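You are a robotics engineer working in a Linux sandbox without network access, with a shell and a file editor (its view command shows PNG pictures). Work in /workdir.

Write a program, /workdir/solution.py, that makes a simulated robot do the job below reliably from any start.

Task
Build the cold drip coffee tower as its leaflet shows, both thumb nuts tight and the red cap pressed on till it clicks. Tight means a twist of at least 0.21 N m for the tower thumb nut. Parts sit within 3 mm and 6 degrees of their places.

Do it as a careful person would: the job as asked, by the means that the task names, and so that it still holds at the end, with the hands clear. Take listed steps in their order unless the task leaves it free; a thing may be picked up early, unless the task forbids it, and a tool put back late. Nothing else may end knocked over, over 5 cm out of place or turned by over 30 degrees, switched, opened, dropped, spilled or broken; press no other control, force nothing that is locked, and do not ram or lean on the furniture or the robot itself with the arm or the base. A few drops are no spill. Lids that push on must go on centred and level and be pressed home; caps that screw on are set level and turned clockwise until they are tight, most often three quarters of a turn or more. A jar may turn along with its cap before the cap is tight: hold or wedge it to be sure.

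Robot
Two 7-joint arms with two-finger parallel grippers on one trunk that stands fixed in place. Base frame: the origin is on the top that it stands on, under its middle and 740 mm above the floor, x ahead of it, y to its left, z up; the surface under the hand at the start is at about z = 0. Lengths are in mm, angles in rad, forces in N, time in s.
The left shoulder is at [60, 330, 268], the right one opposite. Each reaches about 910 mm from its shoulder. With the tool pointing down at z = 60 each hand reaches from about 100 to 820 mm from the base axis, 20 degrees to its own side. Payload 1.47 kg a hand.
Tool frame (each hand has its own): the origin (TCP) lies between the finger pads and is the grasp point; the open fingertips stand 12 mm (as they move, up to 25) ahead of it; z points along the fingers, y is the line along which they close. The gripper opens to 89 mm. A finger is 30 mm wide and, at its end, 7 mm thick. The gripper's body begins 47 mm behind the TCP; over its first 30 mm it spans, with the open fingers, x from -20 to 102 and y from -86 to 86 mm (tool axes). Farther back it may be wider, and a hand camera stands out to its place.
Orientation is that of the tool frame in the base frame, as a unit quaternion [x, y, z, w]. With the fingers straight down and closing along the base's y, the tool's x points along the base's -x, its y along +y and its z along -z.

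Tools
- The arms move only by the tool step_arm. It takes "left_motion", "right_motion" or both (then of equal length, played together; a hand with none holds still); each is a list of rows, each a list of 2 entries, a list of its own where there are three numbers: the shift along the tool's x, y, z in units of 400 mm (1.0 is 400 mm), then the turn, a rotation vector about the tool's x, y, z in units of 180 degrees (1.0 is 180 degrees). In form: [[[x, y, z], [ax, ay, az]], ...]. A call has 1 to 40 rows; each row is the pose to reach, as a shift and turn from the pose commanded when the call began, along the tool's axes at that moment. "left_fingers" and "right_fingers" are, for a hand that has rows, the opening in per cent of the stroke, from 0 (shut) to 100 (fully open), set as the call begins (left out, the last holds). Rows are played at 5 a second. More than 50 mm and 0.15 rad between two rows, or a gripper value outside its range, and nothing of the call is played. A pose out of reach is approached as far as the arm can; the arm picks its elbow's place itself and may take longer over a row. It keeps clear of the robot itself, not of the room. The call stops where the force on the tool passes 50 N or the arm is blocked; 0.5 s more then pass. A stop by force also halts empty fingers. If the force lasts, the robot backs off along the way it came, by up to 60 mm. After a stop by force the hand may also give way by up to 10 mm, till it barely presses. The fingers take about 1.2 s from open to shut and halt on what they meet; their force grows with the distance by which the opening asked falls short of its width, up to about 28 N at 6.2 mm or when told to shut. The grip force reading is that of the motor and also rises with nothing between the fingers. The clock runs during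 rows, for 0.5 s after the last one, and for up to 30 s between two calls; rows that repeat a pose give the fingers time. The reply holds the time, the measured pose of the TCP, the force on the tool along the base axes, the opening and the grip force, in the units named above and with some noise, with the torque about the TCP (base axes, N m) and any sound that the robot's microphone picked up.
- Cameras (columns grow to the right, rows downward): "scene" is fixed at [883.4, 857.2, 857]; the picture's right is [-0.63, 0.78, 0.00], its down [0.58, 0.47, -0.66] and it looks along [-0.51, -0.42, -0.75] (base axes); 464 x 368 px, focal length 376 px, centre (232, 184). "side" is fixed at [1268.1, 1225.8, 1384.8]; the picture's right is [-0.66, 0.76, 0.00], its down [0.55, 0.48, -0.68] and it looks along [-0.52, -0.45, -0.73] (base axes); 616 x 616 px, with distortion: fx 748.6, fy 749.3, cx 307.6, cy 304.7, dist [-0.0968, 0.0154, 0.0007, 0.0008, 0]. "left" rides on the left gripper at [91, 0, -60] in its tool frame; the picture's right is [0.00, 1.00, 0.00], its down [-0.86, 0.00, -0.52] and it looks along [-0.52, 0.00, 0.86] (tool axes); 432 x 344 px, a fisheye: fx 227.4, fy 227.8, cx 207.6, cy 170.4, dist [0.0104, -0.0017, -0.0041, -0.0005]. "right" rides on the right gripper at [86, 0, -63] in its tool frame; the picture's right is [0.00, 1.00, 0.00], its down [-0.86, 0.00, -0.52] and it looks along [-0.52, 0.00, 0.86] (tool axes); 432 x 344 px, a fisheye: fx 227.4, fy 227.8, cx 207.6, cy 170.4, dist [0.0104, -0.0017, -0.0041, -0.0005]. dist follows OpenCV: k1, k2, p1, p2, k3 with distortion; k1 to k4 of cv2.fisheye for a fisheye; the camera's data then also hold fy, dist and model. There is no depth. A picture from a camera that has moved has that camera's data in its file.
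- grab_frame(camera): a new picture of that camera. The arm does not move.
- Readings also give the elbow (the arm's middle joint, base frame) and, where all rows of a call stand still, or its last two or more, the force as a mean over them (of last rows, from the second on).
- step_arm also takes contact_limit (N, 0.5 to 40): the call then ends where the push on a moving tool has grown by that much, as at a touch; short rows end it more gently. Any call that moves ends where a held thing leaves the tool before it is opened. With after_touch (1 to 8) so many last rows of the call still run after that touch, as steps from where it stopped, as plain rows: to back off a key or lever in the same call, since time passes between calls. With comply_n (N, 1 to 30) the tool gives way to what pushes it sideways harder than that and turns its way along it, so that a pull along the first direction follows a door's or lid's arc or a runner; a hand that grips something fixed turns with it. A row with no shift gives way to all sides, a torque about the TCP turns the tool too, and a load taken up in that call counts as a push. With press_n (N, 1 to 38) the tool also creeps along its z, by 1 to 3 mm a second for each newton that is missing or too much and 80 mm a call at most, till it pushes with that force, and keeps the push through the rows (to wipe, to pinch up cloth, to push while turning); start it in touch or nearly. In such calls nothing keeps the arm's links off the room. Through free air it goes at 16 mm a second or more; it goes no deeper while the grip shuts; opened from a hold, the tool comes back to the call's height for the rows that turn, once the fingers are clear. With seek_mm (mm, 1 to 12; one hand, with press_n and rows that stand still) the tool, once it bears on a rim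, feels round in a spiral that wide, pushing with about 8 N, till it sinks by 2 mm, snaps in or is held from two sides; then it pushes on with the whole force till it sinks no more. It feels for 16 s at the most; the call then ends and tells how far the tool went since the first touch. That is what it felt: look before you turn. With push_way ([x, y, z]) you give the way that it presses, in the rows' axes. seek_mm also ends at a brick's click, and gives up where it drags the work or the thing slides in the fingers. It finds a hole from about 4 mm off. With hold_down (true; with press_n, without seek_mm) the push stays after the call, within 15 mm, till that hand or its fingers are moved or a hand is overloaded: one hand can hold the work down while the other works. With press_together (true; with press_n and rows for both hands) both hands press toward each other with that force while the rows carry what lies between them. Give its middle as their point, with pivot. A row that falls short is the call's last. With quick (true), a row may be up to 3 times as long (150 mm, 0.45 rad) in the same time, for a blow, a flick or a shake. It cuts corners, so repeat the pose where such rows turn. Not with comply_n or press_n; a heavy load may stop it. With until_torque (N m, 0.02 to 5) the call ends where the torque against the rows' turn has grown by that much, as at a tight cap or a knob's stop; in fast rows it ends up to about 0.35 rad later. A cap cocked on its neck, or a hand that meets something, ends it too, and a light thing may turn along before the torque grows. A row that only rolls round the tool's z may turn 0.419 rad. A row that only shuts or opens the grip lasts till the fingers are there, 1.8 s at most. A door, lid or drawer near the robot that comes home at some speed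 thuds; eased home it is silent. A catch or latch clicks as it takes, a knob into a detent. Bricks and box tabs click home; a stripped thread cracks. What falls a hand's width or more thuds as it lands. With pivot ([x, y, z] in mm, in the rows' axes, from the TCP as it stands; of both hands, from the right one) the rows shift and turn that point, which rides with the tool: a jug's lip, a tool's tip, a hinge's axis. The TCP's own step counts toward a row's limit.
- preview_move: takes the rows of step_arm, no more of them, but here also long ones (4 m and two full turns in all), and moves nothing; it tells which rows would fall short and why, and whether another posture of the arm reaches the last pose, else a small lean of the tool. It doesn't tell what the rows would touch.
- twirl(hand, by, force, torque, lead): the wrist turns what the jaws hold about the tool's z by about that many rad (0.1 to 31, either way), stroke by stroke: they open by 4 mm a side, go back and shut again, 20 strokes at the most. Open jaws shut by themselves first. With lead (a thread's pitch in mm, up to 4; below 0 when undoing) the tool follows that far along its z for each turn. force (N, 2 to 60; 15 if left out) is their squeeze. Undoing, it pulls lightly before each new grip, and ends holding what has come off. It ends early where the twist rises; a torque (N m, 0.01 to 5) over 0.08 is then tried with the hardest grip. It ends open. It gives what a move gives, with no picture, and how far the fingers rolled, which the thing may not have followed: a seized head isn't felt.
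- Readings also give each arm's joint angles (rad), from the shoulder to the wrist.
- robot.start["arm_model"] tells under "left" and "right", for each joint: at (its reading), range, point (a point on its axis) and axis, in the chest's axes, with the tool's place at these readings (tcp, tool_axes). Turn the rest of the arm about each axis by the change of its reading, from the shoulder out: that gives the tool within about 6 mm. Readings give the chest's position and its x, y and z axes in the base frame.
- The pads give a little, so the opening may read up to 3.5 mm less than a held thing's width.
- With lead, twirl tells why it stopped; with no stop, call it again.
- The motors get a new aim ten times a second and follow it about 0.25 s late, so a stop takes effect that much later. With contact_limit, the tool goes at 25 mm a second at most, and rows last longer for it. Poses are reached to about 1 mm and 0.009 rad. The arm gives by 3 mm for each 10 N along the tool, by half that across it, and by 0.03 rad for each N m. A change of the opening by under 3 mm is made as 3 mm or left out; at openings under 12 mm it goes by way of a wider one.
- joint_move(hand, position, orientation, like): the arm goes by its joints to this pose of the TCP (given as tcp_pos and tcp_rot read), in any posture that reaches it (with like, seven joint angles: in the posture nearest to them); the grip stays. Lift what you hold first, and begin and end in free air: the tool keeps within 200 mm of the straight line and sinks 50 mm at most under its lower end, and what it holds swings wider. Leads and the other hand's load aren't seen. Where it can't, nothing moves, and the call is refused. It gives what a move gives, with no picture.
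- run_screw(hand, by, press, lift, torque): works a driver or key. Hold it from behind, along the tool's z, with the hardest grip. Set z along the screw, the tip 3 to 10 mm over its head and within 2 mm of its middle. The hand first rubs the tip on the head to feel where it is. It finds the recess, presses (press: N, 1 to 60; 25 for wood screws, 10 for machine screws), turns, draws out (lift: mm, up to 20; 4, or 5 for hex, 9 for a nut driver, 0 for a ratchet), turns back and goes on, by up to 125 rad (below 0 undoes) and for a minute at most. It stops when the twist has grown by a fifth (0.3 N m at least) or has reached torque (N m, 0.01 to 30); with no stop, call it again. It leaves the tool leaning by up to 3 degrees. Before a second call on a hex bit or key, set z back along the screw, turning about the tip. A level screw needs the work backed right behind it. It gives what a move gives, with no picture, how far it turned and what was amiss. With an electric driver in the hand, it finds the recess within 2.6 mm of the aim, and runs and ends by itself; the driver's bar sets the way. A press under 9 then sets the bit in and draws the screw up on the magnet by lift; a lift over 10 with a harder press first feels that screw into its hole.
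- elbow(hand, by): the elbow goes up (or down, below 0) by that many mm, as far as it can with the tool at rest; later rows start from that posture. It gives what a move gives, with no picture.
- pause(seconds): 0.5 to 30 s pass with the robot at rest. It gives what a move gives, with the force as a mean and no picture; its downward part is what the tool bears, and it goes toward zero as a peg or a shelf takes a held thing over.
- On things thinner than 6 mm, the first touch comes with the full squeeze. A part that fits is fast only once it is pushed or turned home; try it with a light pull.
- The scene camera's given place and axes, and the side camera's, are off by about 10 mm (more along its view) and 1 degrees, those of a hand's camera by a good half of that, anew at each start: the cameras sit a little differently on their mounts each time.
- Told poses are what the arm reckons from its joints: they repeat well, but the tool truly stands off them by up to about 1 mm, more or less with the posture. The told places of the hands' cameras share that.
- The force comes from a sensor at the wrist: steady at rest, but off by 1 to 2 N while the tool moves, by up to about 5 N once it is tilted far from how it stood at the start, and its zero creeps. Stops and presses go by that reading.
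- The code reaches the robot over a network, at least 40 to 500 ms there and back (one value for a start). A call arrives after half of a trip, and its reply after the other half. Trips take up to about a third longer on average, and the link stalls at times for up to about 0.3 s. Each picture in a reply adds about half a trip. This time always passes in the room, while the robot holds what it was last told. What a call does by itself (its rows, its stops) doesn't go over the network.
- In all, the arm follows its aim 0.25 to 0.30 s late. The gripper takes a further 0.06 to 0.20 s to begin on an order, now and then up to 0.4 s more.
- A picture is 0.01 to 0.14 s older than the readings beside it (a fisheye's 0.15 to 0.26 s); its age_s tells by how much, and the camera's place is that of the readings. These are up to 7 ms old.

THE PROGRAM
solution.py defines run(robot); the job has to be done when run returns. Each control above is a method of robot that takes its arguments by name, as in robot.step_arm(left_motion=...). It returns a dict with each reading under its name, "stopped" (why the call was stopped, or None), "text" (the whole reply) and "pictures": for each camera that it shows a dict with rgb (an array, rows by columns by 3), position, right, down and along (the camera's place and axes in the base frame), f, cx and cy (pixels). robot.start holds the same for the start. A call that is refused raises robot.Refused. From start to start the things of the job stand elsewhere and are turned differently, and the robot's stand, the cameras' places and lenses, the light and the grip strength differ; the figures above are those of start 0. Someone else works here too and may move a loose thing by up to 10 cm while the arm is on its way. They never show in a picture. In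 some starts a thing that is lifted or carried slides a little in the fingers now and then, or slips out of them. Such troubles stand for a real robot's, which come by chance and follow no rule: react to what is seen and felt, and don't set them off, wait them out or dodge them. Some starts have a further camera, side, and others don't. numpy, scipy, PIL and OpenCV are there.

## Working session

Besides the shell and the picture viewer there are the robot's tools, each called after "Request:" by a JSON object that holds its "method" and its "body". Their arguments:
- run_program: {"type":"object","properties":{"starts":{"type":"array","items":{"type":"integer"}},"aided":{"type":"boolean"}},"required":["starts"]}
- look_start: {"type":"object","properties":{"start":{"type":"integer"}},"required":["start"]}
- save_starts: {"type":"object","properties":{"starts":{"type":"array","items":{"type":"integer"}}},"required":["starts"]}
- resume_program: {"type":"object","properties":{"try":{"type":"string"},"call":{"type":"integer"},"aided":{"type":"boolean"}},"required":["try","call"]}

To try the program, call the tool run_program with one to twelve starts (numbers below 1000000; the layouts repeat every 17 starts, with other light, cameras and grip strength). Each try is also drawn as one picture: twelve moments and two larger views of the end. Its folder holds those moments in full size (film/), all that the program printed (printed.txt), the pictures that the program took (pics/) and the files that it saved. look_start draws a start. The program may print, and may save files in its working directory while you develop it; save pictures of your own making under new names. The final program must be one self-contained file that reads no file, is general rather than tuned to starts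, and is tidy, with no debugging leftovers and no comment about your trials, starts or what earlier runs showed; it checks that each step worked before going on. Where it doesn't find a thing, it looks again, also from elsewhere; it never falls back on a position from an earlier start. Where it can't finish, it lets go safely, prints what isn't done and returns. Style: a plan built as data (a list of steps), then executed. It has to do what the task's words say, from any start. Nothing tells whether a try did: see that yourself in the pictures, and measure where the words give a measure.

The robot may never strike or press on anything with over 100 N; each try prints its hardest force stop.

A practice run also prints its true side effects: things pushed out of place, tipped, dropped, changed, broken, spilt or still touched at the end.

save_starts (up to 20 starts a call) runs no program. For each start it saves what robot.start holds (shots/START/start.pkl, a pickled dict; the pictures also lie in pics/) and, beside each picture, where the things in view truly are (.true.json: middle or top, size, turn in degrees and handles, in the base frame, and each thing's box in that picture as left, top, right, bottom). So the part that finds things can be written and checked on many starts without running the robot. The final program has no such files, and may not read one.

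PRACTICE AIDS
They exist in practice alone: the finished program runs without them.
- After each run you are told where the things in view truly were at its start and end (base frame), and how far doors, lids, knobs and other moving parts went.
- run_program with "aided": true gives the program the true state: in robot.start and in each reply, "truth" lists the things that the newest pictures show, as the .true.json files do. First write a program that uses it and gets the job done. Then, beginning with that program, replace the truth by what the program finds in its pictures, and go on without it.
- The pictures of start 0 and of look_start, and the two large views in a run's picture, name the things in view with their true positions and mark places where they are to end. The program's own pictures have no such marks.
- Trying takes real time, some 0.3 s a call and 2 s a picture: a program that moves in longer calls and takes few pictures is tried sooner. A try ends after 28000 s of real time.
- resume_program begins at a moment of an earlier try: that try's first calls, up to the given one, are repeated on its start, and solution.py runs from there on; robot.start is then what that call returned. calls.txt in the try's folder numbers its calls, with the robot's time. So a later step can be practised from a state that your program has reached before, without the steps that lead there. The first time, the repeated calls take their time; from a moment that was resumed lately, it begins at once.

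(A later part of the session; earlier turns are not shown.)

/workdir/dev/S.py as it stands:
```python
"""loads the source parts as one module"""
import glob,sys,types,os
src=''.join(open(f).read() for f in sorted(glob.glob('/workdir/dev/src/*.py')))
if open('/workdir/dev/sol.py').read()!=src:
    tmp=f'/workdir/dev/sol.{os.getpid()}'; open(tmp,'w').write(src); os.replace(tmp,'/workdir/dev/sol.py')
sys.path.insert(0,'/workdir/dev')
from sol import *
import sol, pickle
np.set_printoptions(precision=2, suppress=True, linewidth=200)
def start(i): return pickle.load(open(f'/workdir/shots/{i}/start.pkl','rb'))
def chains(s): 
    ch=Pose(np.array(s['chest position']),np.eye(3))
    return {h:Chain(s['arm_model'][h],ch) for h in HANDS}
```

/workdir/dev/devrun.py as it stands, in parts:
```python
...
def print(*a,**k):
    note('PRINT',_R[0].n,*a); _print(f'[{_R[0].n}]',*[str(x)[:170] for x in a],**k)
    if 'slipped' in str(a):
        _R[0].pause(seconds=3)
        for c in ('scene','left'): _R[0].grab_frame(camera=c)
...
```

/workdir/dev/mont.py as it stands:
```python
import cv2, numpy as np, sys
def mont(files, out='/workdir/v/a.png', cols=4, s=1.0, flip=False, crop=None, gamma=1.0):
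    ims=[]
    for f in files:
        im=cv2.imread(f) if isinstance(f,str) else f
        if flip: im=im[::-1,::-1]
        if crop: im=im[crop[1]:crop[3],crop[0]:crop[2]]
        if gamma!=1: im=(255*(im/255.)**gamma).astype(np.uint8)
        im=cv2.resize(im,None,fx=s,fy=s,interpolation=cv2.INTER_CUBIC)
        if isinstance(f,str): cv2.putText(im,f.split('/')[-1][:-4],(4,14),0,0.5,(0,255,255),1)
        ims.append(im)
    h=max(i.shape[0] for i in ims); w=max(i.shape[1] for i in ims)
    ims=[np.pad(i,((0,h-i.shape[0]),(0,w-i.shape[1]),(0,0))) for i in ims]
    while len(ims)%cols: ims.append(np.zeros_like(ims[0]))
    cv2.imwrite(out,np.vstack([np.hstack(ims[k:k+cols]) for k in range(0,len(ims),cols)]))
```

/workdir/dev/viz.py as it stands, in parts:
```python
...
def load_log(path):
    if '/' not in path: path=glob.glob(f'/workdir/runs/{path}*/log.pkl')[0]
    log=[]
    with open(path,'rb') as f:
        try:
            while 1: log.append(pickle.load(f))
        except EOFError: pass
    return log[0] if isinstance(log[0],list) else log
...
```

```bash
cd /workdir/dev; python lg.py 023_start138 300 326 q | cut -c1-260
```

```text
300 532s step_ l 1x [-0.1 -0.  -5. ] | [303.7, 245.2, 265.2] F [0.0, 0.0, 0.0] o 38.3   [0.44, -0.79, -0.1, 2.58, -0.04, 1.35, 1.98]
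301 536s joint l like [0.59, -0.81, -0.19, 2.59, -0.14, 1.35, -1.07] got [0.588, -0.805, -0.188, 2.588, -0.138, 1.354, -1.07] | [301.5, 245.1, 261.9] F [-0.1, -0.1, 0.4] o 38.3   
302 537s step_ l 3x [0. 0. 0.] fingers=47.3 | [301.6, 245.1, 261.9] F [-0.1, -0.1, 0.5] o 42.2   [0.59, -0.8, -0.19, 2.59, -0.14, 1.35, -1.07]
303 538s step_ l 3x [0. 0. 8.] | [301.2, 245.0, 254.2] F [0.3, 0.1, 0.3] o 42.2   [0.59, -0.8, -0.19, 2.61, -0.14, 1.33, -1.07]
304 pic left
305 541s step_ l 5x [ 3.  -2.5 19.3] contact_limit=6.0 | [303.8, 242.7, 234.4] F [0.1, 0.2, 0.4] o 42.2   [0.59, -0.78, -0.2, 2.66, -0.14, 1.27, -1.06]
306 548s twirl l  by=31.0 force=20.0 torque=0.3 lead=1.5 | [302.8, 244.0, 234.0] F [-0.3, 0.0, 0.6] o 28.7 the arm was blocked (upper arm on something outside)  the left upper arm leant on something, up to 28 N [1.46, -1.19, -0.76, 2.6, -0.7, 1.6, -3.08]
307 550s step_ l 5x [  0.    0.1 -20. ] fingers=47.3 | [302.8, 244.5, 254.1] F [0.0, 0.1, 0.2] o 42.2   the left upper arm leant on something, up to 57 N [1.55, -1.24, -0.75, 2.54, -0.71, 1.7, -3.02]
308 pic left
309 551s step_ l 5x [-0.7  0.2 19.9] contact_limit=6.0 | [303.4, 245.4, 251.8] F [0.6, 0.0, 0.6] o 42.2 stopped in row 2 (left hand): the arm was blocked (upper arm on something outside)  the left upper arm leant on something, up to 58 N [1.55, -1.24, -0.75, 2
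310 553s joint l like [1.55, -1.24, -0.75, 2.54, -0.71, 1.7, -3.02] got [1.56, -1.237, -0.752, 2.541, -0.723, 1.716, -3.002] | [303.5, 246.8, 251.4] F [0.2, 0.0, 0.4] o 42.2 stopped (left hand): the arm was blocked (upper arm on something outside)  the left up
311 554s step_ l 1x [  0.2   0.2 -10. ] | [303.8, 247.8, 253.9] F [0.2, 0.0, 0.4] o 42.2 stopped in row 1 (left hand): the arm was blocked (upper arm on something outside)  the left upper arm leant on something, up to 55 N [1.57, -1.24, -0.75, 2.53, -0.72, 1.7
312 556s joint l like [1.24, -1.09, -0.56, 2.55, -0.53, 1.6, -2.36] got [1.218, -1.079, -0.553, 2.553, -0.517, 1.588, -2.374] | [292.0, 255.8, 276.1] F [0.1, -0.1, 0.1] o 42.2   the left upper arm leant on something, up to 45 N 
313 558s joint l like [0.92, -0.94, -0.38, 2.57, -0.33, 1.47, -1.72] got [0.901, -0.937, -0.367, 2.567, -0.323, 1.47, -1.724] | [290.3, 250.1, 278.8] F [0.1, 0.3, 0.0] o 42.2   
314 559s joint l like [0.59, -0.8, -0.19, 2.58, -0.14, 1.35, -1.08] got [0.583, -0.792, -0.182, 2.583, -0.134, 1.347, -1.082] | [303.5, 243.6, 261.5] F [0.3, 0.2, 0.6] o 42.2   
315 560s step_ l 3x [0. 0. 0.] fingers=47.3 | [303.3, 243.0, 261.2] F [0.1, 0.2, 0.5] o 42.2   [0.58, -0.79, -0.18, 2.58, -0.13, 1.35, -1.08]
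316 562s step_ l 3x [0. 0. 8.] | [303.3, 243.7, 253.3] F [0.2, 0.1, 0.2] o 42.2   [0.58, -0.79, -0.18, 2.61, -0.14, 1.32, -1.08]
317 pic left
318 564s step_ l 5x [ 0.9 -0.2 19.4] contact_limit=6.0 | [303.6, 243.0, 234.1] F [-0.2, 0.2, 0.5] o 42.2   [0.58, -0.78, -0.19, 2.66, -0.14, 1.27, -1.08]
319 571s twirl l  by=31.0 force=20.0 torque=0.3 lead=1.5 | [303.1, 243.4, 233.7] F [-2.0, -0.3, 1.3] o 29.0 the arm was blocked (upper arm on something outside)  the left upper arm leant on something, up to 32 N [1.47, -1.2, -0.77, 2.6, -0.71, 1.61, -3.08]
320 572s step_ l 5x [  0.    0.1 -20. ] fingers=47.3 | [303.5, 244.0, 247.5] F [0.1, 0.2, 0.5] o 42.2 stopped in row 4 (left hand): the arm was blocked (upper arm on something outside)  the left upper arm leant on something, up to 58 N [1.54, -1.24, -0.76, 2.5
321 574s joint l like [1.47, -1.2, -0.77, 2.6, -0.71, 1.61, -3.08] got [1.531, -1.234, -0.766, 2.567, -0.724, 1.672, -3.042] | [303.6, 244.4, 243.0] F [0.0, 0.3, -0.2] o 42.2 stopped (left hand): the arm was blocked (upper arm on something outside)  the left u
322 575s step_ l 1x [  0.2   0.2 -20. ] | [303.8, 245.6, 249.7] F [0.0, -0.1, 0.5] o 42.2 stopped in row 1 (left hand): the arm was blocked (upper arm on something outside)  the left upper arm leant on something, up to 53 N [1.56, -1.24, -0.76, 2.55, -0.72, 1.
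323 576s joint l like [1.24, -1.09, -0.57, 2.56, -0.53, 1.58, -2.38] got [1.513, -1.218, -0.731, 2.548, -0.7, 1.689, -2.939] | [302.2, 247.9, 253.7] F [0.2, -0.1, 0.4] o 42.2 stopped (left hand): the arm was blocked (upper arm on something outside)  the left u
324 577s joint l like [1.56, -1.24, -0.76, 2.55, -0.72, 1.7, -3.03] got [1.534, -1.229, -0.737, 2.546, -0.712, 1.707, -2.936] | [302.3, 248.4, 253.2] F [0.2, -0.2, -0.1] o 42.2 stopped (left hand): the arm was blocked (upper arm on something outside)  the left
325 579s step_ l 1x [  0.2   0.2 -10. ] | [302.3, 248.2, 258.0] F [0.0, 0.4, 0.4] o 42.2 stopped in row 1 (left hand): the arm was blocked (upper arm on something outside)  the left upper arm leant on something, up to 51 N [1.55, -1.23, -0.73, 2.53, -0.71, 1.7
326 581s joint l like [1.24, -1.05, -0.58, 2.55, -0.52, 1.56, -1.9] got [1.201, -1.028, -0.557, 2.555, -0.497, 1.546, -1.927] | [295.9, 249.0, 269.8] F [0.3, 0.2, 0.1] o 42.2   the left upper arm leant on something, up to 37 N 
```

```bash
cd /workdir/dev; python - <<'E'
from viz import *
np.set_printoptions(precision=1)
for run in ('023_start136','023_start143','023_start146','023_start152'):
    log=load_log(run); last=None; print(run); c=0
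    for k,(n,kw,r) in enumerate(log):
        if n=='twirl' and c<8:
            c+=1
            h=kw['hand']; print(k,h[0],f"{r['time_s']-last['time_s']:.0f}s",'rolled',r.get('fingers rolled'),'strokes',r.get('strokes'),np.array(last[h+'_joint angles']),'->',np.array(r[h+'_joint angles']),np.array(r[h+'_tcp_pos'])-last[h+'_tcp_pos'],(r['stopped'] or '')[:50],[ (x,r[x]) for x in r if 'twist' in x or 'torque' in x])
        if 'left_tcp_pos' in r: last=r
E
grep -B1 -A12 "tighten the nut on one" ../runs/023_start152/notes.txt | cut -c1-130; sed -n '/set the nut on the other/,/PRINT/p' ../runs/023_start143/notes.txt | cut -c1-130
```

```text
023_start136
268 l 65s rolled 18.5 strokes 7 [-0.  -0.6  0.   2.6  0.   1.2 -1.2] -> [ 1.4 -1.4 -0.9  2.5 -0.9  1.8 -3.1] [-0.4  0.9 -5.2]  []
272 l 62s rolled 15.708 strokes 6 [ 1.5 -1.4 -0.9  2.5 -1.   1.9 -3. ] -> [ 1.5 -1.4 -0.9  2.5 -0.9  1.8 -3.1] [ 1.1 -0.4 -4.3]  []
276 l 57s rolled 5.637 strokes 7 [ 1.6 -1.5 -0.9  2.5 -1.   1.9 -3. ] -> [ 0.7 -0.7 -0.6  2.6 -0.4  1.2 -1.1] [ 0.2  1.6 -2.2] the twist at the wrist rose to the torque asked fo []
308 l 7s rolled 1.85 strokes 2 [-0.4 -0.7 -0.   2.6 -0.   1.2 -1.4] -> [ 0.9 -1.3 -0.9  2.5 -0.9  1.8 -3.1] [-1.8  1.7  0.2] the arm was blocked (forearm on something outside) []
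321 l 9s rolled 4.538 strokes 2 [-0.5 -0.7 -0.   2.6 -0.   1.2  1.4] -> [ 0.9 -1.4 -0.9  2.5 -0.9  1.8 -3.1] [-2.8 -0.3 -1.2] the arm was blocked (upper arm on something outsid []
334 l 7s rolled 1.92 strokes 2 [-0.5 -0.7 -0.   2.6 -0.   1.2 -1.3] -> [ 0.9 -1.4 -0.9  2.5 -0.9  1.8 -3.1] [-1.8  0.5 -0.7] the arm was blocked (upper arm on something outsid []
348 l 68s rolled 21.118 strokes 7 [-0.5 -0.7 -0.   2.6 -0.   1.2  1.3] -> [ 1.  -1.6 -0.9  2.5 -0.9  1.9 -3.1] [-0.5 -1.1 -5.4]  []
352 l 37s rolled 5.393 strokes 4 [ 1.1 -1.6 -0.8  2.5 -1.   2.  -3. ] -> [ 0.8 -1.2 -0.9  2.6 -0.8  1.7 -2.1] [ 0.9 -0.6 -2.7] the twist at the wrist rose to the torque asked fo []
023_start143
306 l 66s rolled 17.802 strokes 7 [ 0.3  0.2  0.   1.8  0.   1.2 -0.7] -> [-0.   0.2  0.4  1.8 -0.1  1.2 -2.7] [-1.1 -0.2 -3.9]  []
310 l 63s rolled 15.708 strokes 6 [-0.   0.2  0.4  1.8 -0.1  1.2 -2.7] -> [-0.   0.2  0.4  1.8 -0.1  1.2 -2.7] [ 0.5 -0.2 -2.8]  []
314 l 36s rolled 4.485 strokes 4 [-0.1  0.2  0.4  1.8 -0.1  1.2 -2.7] -> [ 0.2  0.2  0.2  1.8 -0.   1.1 -0.1] [ 0.1  0.4 -0.1] the twist at the wrist rose to the torque asked fo []
369 l 3s rolled 0.0 strokes 0 [ 0.1 -0.1 -0.   2.1 -0.   1.1 -0.9] -> [ 0.1 -0.1 -0.   2.1 -0.   1.1 -0.9] [ 0.   0.  -0.2] the jaws are shut, and hold nothing []
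373 l 3s rolled 0.0 strokes 0 [ 0.1 -0.1 -0.   2.1 -0.   1.1 -0.9] -> [ 0.1 -0.1 -0.   2.1 -0.   1.1 -0.9] [0.  0.1 0.1] the jaws are shut, and hold nothing []
377 l 3s rolled 0.0 strokes 0 [ 0.1 -0.1 -0.   2.1 -0.   1.1 -0.9] -> [ 0.1 -0.1 -0.   2.1 -0.   1.1 -0.9] [ 0.  -0.1 -0.3] the jaws are shut, and hold nothing []
381 l 3s rolled 0.0 strokes 0 [ 0.1 -0.1 -0.   2.1 -0.   1.1 -0.9] -> [ 0.1 -0.1 -0.   2.1 -0.   1.1 -0.9] [-0.4  0.7  0.9] the jaws are shut, and hold nothing []
385 l 3s rolled 0.0 strokes 0 [ 0.1 -0.1 -0.   2.1 -0.   1.1 -0.9] -> [ 0.1 -0.1 -0.   2.1 -0.   1.1 -0.9] [0.  0.  0.1] the jaws are shut, and hold nothing []
023_start146
359 l 66s rolled 19.373 strokes 7 [ 1.  -0.3  0.   2.3  0.   1.1  0.9] -> [ 1.  -0.3  0.1  2.3  0.   1.1 -2.8] [-0.7  0.1 -2.5]  []
363 l 62s rolled 15.708 strokes 6 [ 1.  -0.3  0.1  2.3  0.   1.1 -2.8] -> [ 0.9 -0.3  0.1  2.3  0.   1.1 -2.8] [-0.2 -0.4 -3.6]  []
367 l 25s rolled 2.304 strokes 3 [ 0.9 -0.3  0.1  2.3  0.   1.1 -2.8] -> [ 0.7 -0.3  0.3  2.3  0.1  1.1 -1.4] [ 0.   0.1 -0.8] the twist at the wrist rose to the torque asked fo []
419 r 65s rolled 18.151 strokes 7 [ 1.3 -0.4  0.1  2.4  0.   1.1  1.2] -> [ 0.1 -0.9  1.   2.4  0.7  1.4  3. ] [-1.3 -0.7 -2.7]  []
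423 r 62s rolled 15.708 strokes 6 [ 0.  -1.   1.   2.4  0.8  1.5  2.9] -> [ 0.1 -0.9  1.   2.4  0.7  1.4  3. ] [ 0.   0.6 -1.6]  []
427 r 35s rolled 4.032 strokes 4 [-0.  -1.   1.   2.4  0.8  1.5  2.9] -> [ 0.7 -0.5  0.6  2.4  0.3  1.2  0.2] [ 0.1  0.2 -0.7] the twist at the wrist rose to the torque asked fo []
023_start152
353 r 65s rolled 19.373 strokes 7 [ 1.2  0.4  0.   1.5 -0.   1.3 -0.5] -> [ 1.3  0.4 -0.1  1.5  0.   1.3  3.1] [ 0.4  0.1 -3.6]  []
357 r 62s rolled 15.359 strokes 6 [ 1.3  0.4 -0.1  1.5  0.   1.2  3.1] -> [ 1.2  0.4  0.1  1.5 -0.   1.3  2.8] [ 0.2 -0.3 -1.8]  []
361 r 34s rolled 3.194 strokes 4 [ 1.2  0.4  0.1  1.5 -0.   1.2  2.8] -> [ 0.9  0.5  0.5  1.5 -0.2  1.2 -0. ] [ 0.4  0.4 -1. ] the twist at the wrist rose to the torque asked fo []
404 l 65s rolled 19.722 strokes 7 [ 1.6  0.8 -2.5  2.5 -2.6 -1.3  0.6] -> [ 2.1  0.6 -2.6  2.5 -2.8 -1.2 -3. ] [-0.2 -0.5 -4.7]  []
408 l 62s rolled 15.708 strokes 6 [ 2.1  0.6 -2.6  2.5 -2.8 -1.2 -3.1] -> [ 2.1  0.6 -2.6  2.5 -2.8 -1.2 -3.1] [-0.1 -0.4 -3.4]  []
412 l 25s rolled 2.321 strokes 3 [ 2.1  0.6 -2.6  2.5 -2.8 -1.2 -3.1] -> [ 1.5  0.9 -2.4  2.6 -2.6 -1.4 -1.9] [-0.7  0.  -0.5] the twist at the wrist rose to the torque asked fo []
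   337 inspect nut 0.74 seen-thought [-0.3 -0.5 -0.2] err [0.2 0.1 0.3] true z 203.0 tilt 0
== 337 708s tighten the nut on one post
   351 follow_tower 0.6
   351 inspect nut 0.75 seen-thought [ 1.7 -1.6 -0.6] err [-0.1 -0.   0. ] true z 203.0 tilt 0
   355 follow_tower 0.58
   355 inspect nut 0.73 seen-thought [-1.2  1.7 -3.4] err [ 0.2 -0.6 -0.4] true z 200.0 tilt 0
   359 follow_tower 0.57
   359 inspect nut 0.7 seen-thought [ 0.  -0.4 -2.1] err [ 0.1 -0.8  0.3] true z 197.0 tilt 0
   363 follow_tower 0.66
   363 inspect nut 0.73 seen-thought [ 0.4 -0.5 -2.5] err [ 0.1 -0.3 -0.9] true z 196.0 tilt 0
== 363 910s set the nut on the other post
   376 confirm left err [-0.2  0.5 -0. ] true z 0.0 tilt 0
   378 confirm left err [ 0.   0.7 -0.1] true z 0.0 tilt 0
   388 carry left [ 1.7  0.8 -2.5  2.5 -2.7 -1.4  0.7]
== 316 738s set the nut on the other post
   323 confirm left err [ 0.5 -1.  -0. ] true z 0.0 tilt 0
   325 confirm left err [ 0.3 -0.4 -0.2] true z 0.0 tilt 0
   331 carry left [ 0.4 -0.1 -0.3  2.1 -0.   1.2 -0.8]
   333 follow_tower 0.5
   333 sight_load 0.71 hold [-1.5 -0.1 29.5] tilt 1.1 err [-0.6  0.5 -0.5] true z 230.0 tilt 0
   333 sight place-base [ 0.  -0.1  0. ] base err [ 0.5 -1.6 -0.1] true z 0.0 tilt 0
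   335 follow_tower 0.42
   335 sight_load 0.64 hold [-1.5 -0.  29.5] tilt 0.1 err [-0.2  0.9 -1.2] true z 217.0 tilt 1
   335 sight place-base [0.1 0.  0. ] base err [ 0.5 -1.8 -0.1] true z 0.0 tilt 0
   337 lower 7.5 F [ 0.3  0.4 -0.2]
   340 lower 7.5 F [0.1 0.3 0. ]
   343 lower 7.3 F [0.1 0.5 0.1]
   346 lower 7.3 F [-0.1  0.2 -0.1]
   349 lower 7.4 F [-0.4  0.2  0.1]
   352 lower 7.4 F [-0.1  0.3 -0.2]
   355 lower 7.4 F [ 0.1  0.4 -0.2]
   358 sight_load 0.62 hold [-1.6  0.  29.5] tilt 0.5 err [-0.5  1.1 -0.5] true z 213.0 tilt 2
   360 lower 7.2 F [-0.2  0.5 -0.2]
   363 follow_tower 0.41
   363 inspect nut 0.05 seen-thought [-0.3  0.2  0.4] err [-23.4  26.2   8. ] true z 196.0 tilt 180
== 363 804s tighten the nut on the other post
   367 follow_tower 0.39
   367 inspect nut 0.09 seen-thought [ 0.  -0.1  2.8] err [-22.   25.6  10.4] true z 196.0 tilt 180
   371 follow_tower 0.36
   371 inspect nut 0.09 seen-thought [-0.5 -0.4  2.8] err [-23.8  24.8  13.1] true z 196.0 tilt 180
   375 follow_tower 0.44
   375 inspect nut 0.1 seen-thought [-0.3 -0.   0.4] err [-24.   24.6  13.6] true z 196.0 tilt 180
   379 follow_tower 0.37
   379 inspect nut 0.1 seen-thought [ 0.  -0.1  0.2] err [-23.8  24.8  13.8] true z 196.0 tilt 180
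   383 follow_tower 0.34
   383 inspect nut 0.09 seen-thought [-0.2 -0.3  0.3] err [-23.6  24.6  14.1] true z 196.0 tilt 180
   387 follow_tower 0.35
   387 inspect nut 0.1 seen-thought [-0.1 -0.1  0.2] err [-23.4  24.8  14.3] true z 196.0 tilt 180
   391 follow_tower 0.41
   391 inspect nut 0.12 seen-thought [-0.4 -0.4 -3. ] err [-25.2  23.9  11.2] true z 196.0 tilt 180
PRINT 394 tighten the nut on the other post: the nut does not get tight
```

```bash
cd /workdir; ls; ls dev dev/src; wc -l dev/src/*.py
```

```text
dev
pics
runs
shots
solution.py
start0
v
dev:
S.py
basefit.py
cal14.py
cal2.py
cal3.py
cam0.py
carve.py
carve2.py
col0.py
col1.py
colours.pkl
devrun.py
diag.py
exp1.py
f1.py
f2.py
fake.py
fing.py
fing2.py
inhand.py
lay
lg.py
lib0.py
m14.pkl
m14b.pkl
m14c.pkl
mk.py
mont.py
o1.txt
o2.txt
old
ov.py
par.sh
probe_build.py
probe_flip.py
probe_jm.py
probe_survey.py
rec.py
rp.py
shp.py
shpfit.py
slips.py
sol.py
src
t1.py
t10.py
t11.py
t12.py
t13.py
t14.py
t15.py
t16.py
t17.py
t18.py
t19.py
t2.py
t20.py
t21.py
t3.py
t4.py
t5.py
t6.py
t7.py
t8.py
t9.py
truth.py
viz.py

dev/src:
00_head.py
10_kin.py
20_shapes.py
30_see.py
35_find.py
40_space.py
50_arm.py
55_bench.py
60_scout.py
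70_build.py
80_plan.py
  118 dev/src/00_head.py
  163 dev/src/10_kin.py
  161 dev/src/20_shapes.py
  221 dev/src/30_see.py
  166 dev/src/35_find.py
  151 dev/src/40_space.py
  144 dev/src/50_arm.py
  207 dev/src/55_bench.py
  142 dev/src/60_scout.py
  307 dev/src/70_build.py
  164 dev/src/80_plan.py
 1944 total
```

```bash
cd /workdir/dev/src; cat 00_head.py 10_kin.py 20_shapes.py
```

```text
"""Builds the cold drip coffee tower of the leaflet with a two-armed robot.

Lengths are in mm, angles in rad, forces in N; places are in the base frame unless said otherwise.
"""
import copy
import functools
import itertools
from dataclasses import dataclass, field, replace

import cv2
import numpy as np
from scipy.spatial.transform import Rotation

HANDS = ("left", "right")
UP = np.array([0.0, 0.0, 1.0])


class Trouble(Exception):
    """A step did not go as planned."""


class Slip(Trouble):
    """The held part has left the fingers."""


class Lost(Trouble):
    """A part is nowhere on the table."""


# ---------------------------------------------------------------- geometry

def unit(v):
    return v / np.maximum(np.linalg.norm(v, axis=-1, keepdims=True), 1e-12)


def wrap(angle, period=2 * np.pi):
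    return (angle + period / 2) % period - period / 2


def heading(angle):
    return np.array([np.cos(angle), np.sin(angle), 0.0])


def turn(vector):
    return Rotation.from_rotvec(vector).as_matrix()


def turn_of(matrix):
    return Rotation.from_matrix(matrix).as_rotvec()


def spin(axis, angles):
    """Rotation matrices about one axis for an array of angles."""
    k = np.cross(np.eye(3), axis)
    angles = np.asarray(angles, float)[..., None, None]
    return np.eye(3) + np.sin(angles) * k + (1 - np.cos(angles)) * (k @ k)


def angle_about(axis, a, b):
    """The angle that turns a into b about axis."""
    along = (a * axis).sum(-1) * (b * axis).sum(-1)
    return np.arctan2((np.cross(a, b) * axis).sum(-1), (a * b).sum(-1) - along)


@dataclass(frozen=True)
class Pose:
    p: np.ndarray
    R: np.ndarray = field(default_factory=lambda: np.eye(3))

    def __matmul__(self, other):
        return Pose(self.p + self.R @ other.p, self.R @ other.R)

    def __call__(self, points):
        return np.asarray(points) @ self.R.T + self.p

    def inv(self):
        return Pose(-self.R.T @ self.p, self.R.T)

    def shifted(self, by):
        return Pose(self.p + by, self.R)

    def raised(self, dz):
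        return self.shifted(dz * UP)

    def toward(self, other, share):
        return Pose(self.p + share * (other.p - self.p), self.R @ turn(share * turn_of(self.R.T @ other.R)))

    @property
    def yaw(self):
        return np.arctan2(self.R[1, 0], self.R[0, 0])

    @property
    def tilt(self):
        return np.arccos(np.clip(self.R[2, 2], -1, 1))


ORIGIN = Pose(np.zeros(3))


def stepped(poses, step):
    """Poses that follow the first one along straight lines through the others, no more than a step apart."""
    lengths = [max(np.linalg.norm(b.p - a.p) / step, np.linalg.norm(turn_of(a.R.T @ b.R)) / 0.13) + 1e-6
               for a, b in zip(poses, poses[1:])]
    marks = np.r_[0, np.cumsum(lengths)]
    places = np.interp(np.linspace(0, marks[-1], int(marks[-1]) + 2)[1:], marks, np.arange(len(poses)))
    legs = np.minimum(places.astype(int), len(poses) - 2)
    return [poses[k].toward(poses[k + 1], place - k) for k, place in zip(legs, places)]


def upright(x, y, z=0.0, yaw=0.0):
    return Pose(np.array([x, y, z], float), spin(UP, yaw))


def fingers_down(yaw, pitch=0.0):
    """Tool axes with the camera's side toward yaw, pitched about the closing line."""
    return spin(UP, yaw) @ np.diag([1.0, -1.0, -1.0]) @ spin(np.array([0.0, 1.0, 0.0]), pitch)


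# ---------------------------------------------------------------- the robot's shape

WIDEST = 88.8
SWIVELS = np.array([0] + [side * size for size in (.15, .35, .6, .9, 1.2, 1.6, 2, 2.3, 2.55, 2.75) for side in (1, -1)])
SHY = np.array([0.08, 0.08, 0.08, 0.1, 0.08, 0.08, 0.4])    # how far the joints stay from the ends of their ranges

# Balls (x, y, z, radius) that cover the left arm's links, from the shoulder, with all joints at zero.
LINK_BALLS = {
    0: [(0, 0, -55, 50), (0, 8, 0, 54)],
    1: [(0, -72, 0, 54), (0, -82, 55, 48), (0, -72, 112, 52), (0, -12, 125, 56), (0, 0, 190, 48)],
    2: [(8, -5, 235, 50), (30, -15, 270, 52), (52, -22, 293, 52)],
    3: [(52, 55, 293, 50), (17, 60, 330, 48), (-15, 45, 375, 50), (-25, 5, 411, 48), (-25, 0, 456, 42)],
    4: [(-25, 5, 501, 44), (-25, 38, 541, 44), (-25, 60, 586, 38), (-25, 55, 635, 42)],
    5: [(-25, -5, 635, 46), (-62, 0, 640, 46), (-101, 0, 650, 48), (-101, 0, 701, 42)],
}


def fingertip(opening):
    """How far the fingertips stand ahead of the TCP at this opening."""
    return np.sqrt(55.0 ** 2 - (opening / 2 - 8.94) ** 2) - 30.04


def finger_balls(opening):
    tip, half = fingertip(opening), opening / 2
    knuckle = np.array([np.interp(opening, [0, 25, 62, 89], v) for v in ([47, 59, 74, 83], [-42, -45, -56, -68])])
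    root = np.array([half + 13, tip - 45])
    balls = [(x, half + 3.5, tip - dz, 3.5) for x in (-12.5, -4, 4, 12.5) for dz in (3.5, 9)]
    balls += [(x, half + 6.5, tip - dz, 6.5) for x in (-9.5, 0, 9.5) for dz in (17, 28, 39)]
    balls += [(0, *(root + share * (knuckle - root)), 10) for share in (0.2, 0.6, 1)]
    return np.array([(x, side * y, z, r) for x, y, z, r in balls for side in (-1, 1)])


PALM_BALLS = np.array(
    [(x, side * y, z, r) for side in (-1, 1) for x, y, z, r in
     [(-13, 44, -55, 8), (21, 44, -55, 8), (4, 28, -71, 25), (2, 22, -100, 32), (0, 12, -130, 39), (0, 12, -160, 40)]]
    + [(4, 0, -71, 25), (-45, 0, -92, 22), (-45, 0, -111, 22),
       (45, 0, -118, 9), (58, 0, -110, 9), (71, 0, -101, 9), (92, 0, -80, 27)], float)


def hand_balls(opening):
    return np.vstack([finger_balls(opening), PALM_BALLS])


class Chain:
    """Kinematics of one arm, with the three shoulder axes meeting in a point."""

    def __init__(self, model, chest):
        points, axes = np.array(model["point"]), unit(np.array(model["axis"]))
        tool = Pose(np.array(model["tcp"]), Rotation.from_matrix(np.array(model["tool_axes"]).T).as_matrix())
        for j in range(6, -1, -1):
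            back = spin(axes[j], -model["at"][j])
            undo = Pose(points[j] - back @ points[j], back)
            points[j + 1:], axes[j + 1:], tool = undo(points[j + 1:]), axes[j + 1:] @ back.T, undo @ tool
        self.points, self.axes, self.tool = chest(points), axes @ chest.R.T, chest @ tool
        self.low, self.high = np.array(model["range"]).T + [SHY, -SHY]
        self.shoulder, self.elbow, self.wrist = self.points[[1, 3, 5]]
        mirror = [1, np.sign(self.shoulder[1]), 1, 1]
        self.links = {j: np.array(b) * mirror + [*self.shoulder, 0] for j, b in LINK_BALLS.items()}

    def frames(self, q):
        """Rotation and shift of every link and of the tool, for rows of joint angles."""
        R, t, out = np.eye(3)[None], np.zeros((1, 3)), []
        for j in range(7):
            step = spin(self.axes[j], q[:, j])
            t = t + (R @ (self.points[j] - step @ self.points[j])[..., None])[..., 0]
            R = R @ step
            out.append((R, t))
        return out + [(R @ self.tool.R, t + R @ self.tool.p)]

    def pose(self, q):
        R, t = self.frames(np.asarray(q, float)[None])[-1]
        return Pose(t[0], R[0])

    def balls(self, q, hand):
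        """Balls of the links and balls of the hand (given in tool axes), for rows of joint angles."""
        frames = self.frames(q)

        def carried(balls, R, t):
            centres = balls[:, :3] @ R.transpose(0, 2, 1) + t[:, None]
            return np.concatenate([centres, np.broadcast_to(balls[:, 3:], (*centres.shape[:2], 1))], 2)

        return np.concatenate([carried(b, *frames[j]) for j, b in self.links.items()], 1), carried(hand, *frames[-1])

    def apart(self, a, b):
        """How far the elbow, the forearm and the hand stand from each other at most, in two postures or rows of them."""
        a, b = (np.concatenate(self.balls(np.atleast_2d(q), PALM_BALLS[-1:]), 1)[:, 6:] for q in (a, b))
        return np.linalg.norm(a - b, axis=2).max(1)

    def solve(self, pose, swivels=SWIVELS):
        """Elbow-up postures for a tool pose and, for each, how far its wrist is swung out of the arm's plane."""
        a, rest = self.axes, self.tool.inv()
        whole = pose @ rest
        roll = whole.R @ a[6]
        inward = (self.shoulder - pose.p) * [1, 1, 0]
        inward -= UP * (inward @ roll) / roll[2] if abs(roll[2]) > 0.2 else 0
        q7 = wrap(angle_about(roll, inward, whole.R @ (self.wrist - self.points[6])) + swivels)
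        undo = spin(a[6], -q7)
        R6 = whole.R @ undo
        reach = whole(self.points[6] + undo @ (self.wrist - self.points[6])) - self.shoulder
        span = np.linalg.norm(reach, axis=1)

        upper, fore = self.shoulder - self.elbow, self.wrist - self.elbow
        lu, lf = np.linalg.norm(upper), np.linalg.norm(fore)
        cosine = (lu ** 2 + lf ** 2 - span ** 2) / (2 * lu * lf)
        q4 = (angle_about(a[3], fore, upper) - np.arccos(np.clip(cosine, -1, 1))) % (2 * np.pi)
        R4 = spin(a[3], q4)
        reach0, axis0 = unit(R4 @ fore - upper), R4 @ a[4]

        e1, hinge = unit(reach), R6 @ a[5]
        along, lean = (reach0 * axis0).sum(1), (hinge * e1).sum(1)
        e2 = unit(hinge - lean[:, None] * e1)
        across = -along * lean / np.sqrt(np.maximum(1 - lean ** 2, 1e-9))
        left_over = 1 - along ** 2 - across ** 2
        e3 = np.cross(e1, e2)
        e3 *= -np.sign(along * e3[:, 2])[:, None]
        axis = along[:, None] * e1 + across[:, None] * e2 + np.sqrt(np.maximum(left_over, 0))[:, None] * e3

        def triad(u, v):
            n = unit(np.cross(u, v))
            return np.stack([u, n, np.cross(u, n)], 2)

        R3 = triad(e1, axis) @ triad(reach0, axis0).transpose(0, 2, 1)
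        R56 = (R3 @ R4).transpose(0, 2, 1) @ R6
        q5 = angle_about(a[4], a[5], R56 @ a[5])
        q6 = angle_about(a[5], a[6], (spin(a[4], -q5) @ R56) @ a[6])
        q6 = wrap(q6 - (self.low[5] + self.high[5]) / 2) + (self.low[5] + self.high[5]) / 2
        postures, limb = [], R3 @ a[2]
        for side in (1, -1):
            q2 = side * np.arccos(np.clip(limb @ a[2], -1, 1))
            R2 = spin(a[1], q2)
            q1 = angle_about(a[0], R2 @ a[2], limb)
            q3 = angle_about(a[2], a[1], (spin(a[0], q1) @ R2).transpose(0, 2, 1) @ R3 @ a[1])
            postures.append(np.stack([q1, q2, q3, q4, q5, q6, q7], 1))
        q = np.vstack(postures)
        fine = np.tile((np.abs(cosine) < 1) & (left_over > 0), 2) & (self.slack(q) > 0)
        return q[fine], np.tile(swivels, 2)[fine]

    def slack(self, q):
        """The least distance of a joint from the ends of its range."""
        return np.minimum(q - self.low, self.high - q).min(-1)

    def pursue(self, q, p, R):
        """Takes rows of joint angles to tool poses nearby with the least motion; also tells which get there."""
        for _ in range(3):
            *links, (tool_R, tool_p) = self.frames(q)
            axes = np.stack([link_R @ axis for (link_R, _), axis in zip(links, self.axes)], 1)
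            points = np.stack([link_R @ point + t for (link_R, t), point in zip(links, self.points)], 1)
            rates = np.concatenate([np.cross(axes, tool_p[:, None] - points) / 300, axes], 2)
            miss = np.hstack([(p - tool_p) / 300, turn_of(R @ tool_R.transpose(0, 2, 1))])
            q = q + (rates @ np.linalg.solve(rates.transpose(0, 2, 1) @ rates + 1e-4 * np.eye(6), miss[..., None]))[..., 0]
        return q, np.linalg.norm(miss, axis=1) < 0.003

    def follow(self, q, poses):
        """The postures along a run of tool poses, as far as these are in reach."""
        q, out = np.array([q], float), []
        for pose in poses:
            q, there = self.pursue(q, pose.p, pose.R)
            if not there[0]:
                break
            out.append(q)
        return np.reshape(out, (-1, 7))


# ---------------------------------------------------------------- the parts' shapes

POST = 70.0
CREASE, OUTLINE, BAND = 0, 1, 2


@dataclass
class Shape:
    """Solids that hide things and the edges that show in a picture, in a part's own axes."""
    tubes: list = field(default_factory=list)     # x, bottom, top, bore radius, outer radius
    boxes: list = field(default_factory=list)     # low corner, high corner
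    rims: list = field(default_factory=list)      # x, height, radius, +1 outer or -1 inner, +1 top or -1 bottom
    flanks: list = field(default_factory=list)    # x, bottom, top, bottom radius, top radius
    lines: list = field(default_factory=list)     # from, to, outward normal, +1 top or -1 bottom
    bands: list = field(default_factory=list)     # height, radius of a thin white ring

    def __add__(self, other):
        return Shape(*(a + b for a, b in zip(vars(self).values(), vars(other).values())))


def lathe(*steps, x=0.0):
    """A turned part from its steps, lowest first: bottom, top, bottom radius, top radius, bore radius."""
    shape = Shape()
    for k, (z0, z1, r0, r1, bore) in enumerate(steps):
        below, above = steps[k - 1] if k else None, steps[k + 1] if k + 1 < len(steps) else None
        cuts = np.linspace(0, 1, 2 if r0 == r1 else 5)
        for a, b in zip(cuts, cuts[1:]):
            shape.tubes.append((x, z0 + a * (z1 - z0), z0 + b * (z1 - z0), bore, min(r0 + s * (r1 - r0) for s in (a, b))))
        shape.flanks.append((x, z0, z1, r0, r1))
        if below is None or below[3] < r0:
            shape.rims.append((x, z0, r0, 1, -1))
        if above is None or above[2] < r1 or (r0 == r1 and above[3] < r1):
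            shape.rims.append((x, z1, r1, 1, 1))
        if bore and (above is None or above[4] > bore):
            shape.rims.append((x, z1, bore, -1, 1))
        if bore and below is None:
            shape.rims.append((x, z0, bore, -1, -1))
    return shape


def slab(x0, x1, half, z0, z1, ends=True):
    shape = Shape(boxes=[((x0, -half, z0), (x1, half, z1))])
    for z, face in ((z0, -1), (z1, 1)):
        shape.lines += [((x0, s * half, z), (x1, s * half, z), (0, s, 0), face) for s in (-1, 1)]
        if ends:
            shape.lines += [((x, -half, z), (x, half, z), (s, 0, 0), face) for x, s in ((x0, -1), (x1, 1))]
    return shape


def post(x):
    return lathe((19, 107, 7.9, 7.9, 0), (107, 212.5, 3.85, 3.85, 0), x=x)


def shelf_arm(side):
    x0, x1 = sorted((side * 34, side * 60))
    return lathe((0, 11.7, 14, 14, 4.7), x=side * POST) + slab(x0, x1, 11, 0, 11.7, ends=False)


SHAPES = {
    "base": slab(-100, 100, 55.1, 0.5, 18.6) + lathe((19, 24.2, 34.1, 34.1, 30.05)) + post(-POST) + post(POST),
    "posts": lathe((160, 212.5, 3.85, 3.85, 0), x=-POST) + lathe((160, 212.5, 3.85, 3.85, 0), x=POST),
    "shelf": lathe((0, 11.7, 37, 37, 25.2)) + shelf_arm(-1) + shelf_arm(1),
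    "carafe": lathe((0, 44, 29, 29, 0), (44, 57, 29, 23, 0), (57, 63, 23, 23, 0), (63, 66, 24.5, 24.5, 22))
    + Shape(bands=[(z, 29.1) for z in (13, 25.3, 37.5)]),
    "cup": lathe((0, 6, 24.2, 24.2, 0), (6, 26, 24.2, 24.2, 21), (26, 29.3, 29.2, 29.2, 21), (29.3, 54, 24.2, 24.2, 21)),
    "sieve": lathe((0, 4, 19.7, 19.7, 0), (4, 50, 3.8, 3.8, 0), (50, 64, 5.6, 5.6, 0)),
    "spreader": lathe((0, 5, 19, 19, 8.4), (5, 8.6, 26, 26, 8.4), (8.6, 15, 26, 26, 25.7)),
    "sleeve": lathe((0, 2.5, 11, 11, 4.7), (2.5, 63.5, 8.1, 8.1, 4.7), (63.5, 66, 11, 11, 4.7)),
    "nut": lathe((0, 5.7, 8, 8, 4.2), (5.7, 15, 15.1, 15.1, 4.2)),
    "jar": lathe((0, 3, 24.3, 24.3, 0), (3, 7, 24.3, 24.3, 15), (7, 18, 24.3, 24.3, 20), (18, 68, 29.2, 29.2, 26.2))
    + Shape(bands=[(z, 29.3) for z in (32, 44, 56)]),
    "valve": lathe((0, 6, 13.8, 13.8, 0), (6, 18, 13.8, 3.9, 0), (18, 80, 3.9, 3.9, 0), (80, 88, 2.1, 2.1, 0)),
    "lid": lathe((0, 7, 24.5, 24.5, 5.2), (7, 16, 29, 29, 5.2)),
    "cap": lathe((0, 15.3, 10.7, 10.7, 0)),
    "leaflet": Shape(boxes=[((-210, 0.48 * z - 96, z), (210, 96 - 0.2 * z, z + 26.5)) for z in np.arange(10) * 26.5]),
}

BOLD_PARTS = ["base", "shelf", "shelf", "carafe", "cup", "spreader", "lid"]
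FINE_PARTS = ["jar", "sieve", "sleeve", "sleeve", "valve", "nut", "nut", "cap"]

# Edges of the wide-open fingers that stand out against the table in their own camera's picture.
FINGER_EDGES = Shape(lines=[
    (np.multiply(a, [1, side, 1]), np.multiply(b, [1, side, 1]), np.zeros(3), -1) for side in (-1, 1) for a, b in
    [((15, 46.6, 10.6), (15, 49.6, 10.6)), ((-11, 44.95, 10.6), (11, 44.95, 10.6)),
     ((-14.55, 44.9, 7), (-14.55, 44.9, -22)), ((8.4, 58.5, -3), (8.4, 58.5, -18))]])


def hand_shape(opening):
    """What of the hand stands in its camera's way, a little enlarged."""
    tip, half = fingertip(opening), opening / 2
    boxes = [((-40, -60, -120), (33, 60, -45))]
    for side in (-1, 1):
        for inner, outer, z0, z1, x in ((-0.5, 9, tip - 12, tip + 1.5, 17), (-0.5, 15, tip - 42, tip - 10, 17.5),
                                        (1, 30, tip - 60, tip - 34, 17), (10, 56, -75, tip - 44, 12)):
            y0, y1 = sorted((side * (half + inner), side * (half + outer)))
            boxes.append(((-x, y0, z0), (x, y1, z1)))
    return Shape(boxes=boxes)


def blocked(shape, points, eye):
    """Which of the points (in the shape's axes) the shape hides from the eye."""
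    ray = unit(eye - points)
    ray = np.where(np.abs(ray) < 1e-6, 1e-6, ray)
    reach = np.linalg.norm(eye - points, axis=1)[:, None]
    hidden = np.zeros(len(points), bool)
    if shape.tubes:
        x, z0, z1, bore, outer = np.array(shape.tubes).T
        ends = [(z - points[:, 2:]) / ray[:, 2:] for z in (z0 + 0.15, z1 - 0.15)]
        t0, t1 = np.maximum(np.minimum(*ends), 0), np.minimum(np.maximum(*ends), reach)
        px, py, dx, dy = points[:, :1] - x, points[:, 1:2], ray[:, :1], ray[:, 1:2]
        nearest = np.clip(-(px * dx + py * dy) / (dx ** 2 + dy ** 2), t0, t1)
        near, a, b = (np.hypot(px + t * dx, py + t * dy) for t in (nearest, t0, t1))
        hidden |= ((t0 < t1) & (near < outer - 0.15) & (np.maximum(a, b) > bore + 0.15 * (bore > 0))).any(1)
    for low, high in shape.boxes:
        ends = [(corner - points) / ray for corner in (np.add(low, 0.15), np.subtract(high, 0.15))]
        hidden |= np.maximum(np.minimum(*ends).max(1), 0) < np.minimum(np.maximum(*ends).min(1), reach[:, 0])
    return hidden


def edge_points(shape, eye, spacing):
    """Points on a shape's edges: place, direction, edge number and sort (CREASE, OUTLINE or BAND)."""
    found = []

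    def add(points, along, sort):
        found.append((points, np.broadcast_to(along, points.shape), np.full(len(points), len(found)),
                      np.broadcast_to(sort, len(points)).astype(int)))

    def circle(radius):
        angles = np.linspace(0, 2 * np.pi, max(12, int(2 * np.pi * radius / spacing)), endpoint=False)
        return np.stack([np.cos(angles), np.sin(angles), 0 * angles], 1)

    def stretch(a, b):
        count = max(1, int(np.linalg.norm(b - a) / spacing))
        return a + (np.arange(count)[:, None] + 0.5) / count * (b - a), unit(b - a)

    for x, z, radius, outer, face in shape.rims:
        radial = circle(radius)
        points = [x, 0, z] + radius * radial
        add(points, np.cross(UP, radial), (outer * (radial * (eye - points)).sum(1) > 0) != (face * (eye[2] - z) > 0))
    for z, radius in shape.bands:
        radial = circle(radius)
        radial = radial[(unit(eye - z * UP - radius * radial) * radial).sum(1) > 0.25]
        add(z * UP + radius * radial, np.cross(UP, radial), BAND)
    for x, z0, z1, r0, r1 in shape.flanks:
        off = eye - [x, 0, z0]
        cosine = (r0 + (r1 - r0) / (z1 - z0) * off[2]) / max(np.hypot(*off[:2]), 1e-6)
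        for side in (-1, 1):
            radial = heading(np.arctan2(off[1], off[0]) + side * np.arccos(np.clip(cosine, -1, 1)))
            points, along = stretch([x, 0, z0] + r0 * radial, [x, 0, z1] + r1 * radial)
            add(points if abs(cosine) < 0.95 else points[:0], along, OUTLINE)
    for a, b, normal, face in shape.lines:
        points, along = stretch(np.array(a, float), np.array(b, float))
        add(points, along, (np.dot(normal, eye - a) > 0) != (face * (eye[2] - a[2]) > 0))
    points, along, number, sort = (np.concatenate(column) for column in zip(*found))
    keep = np.ones(len(points), bool)
    for low, high in shape.boxes:
        keep &= ~((points > np.add(low, [0.3, 0.3, -0.1])) & (points < np.subtract(high, [0.3, 0.3, -0.1]))).all(1) \
            | (points[:, 2] > high[2] + 0.1)
    return points[keep], along[keep], number[keep], sort[keep]
```

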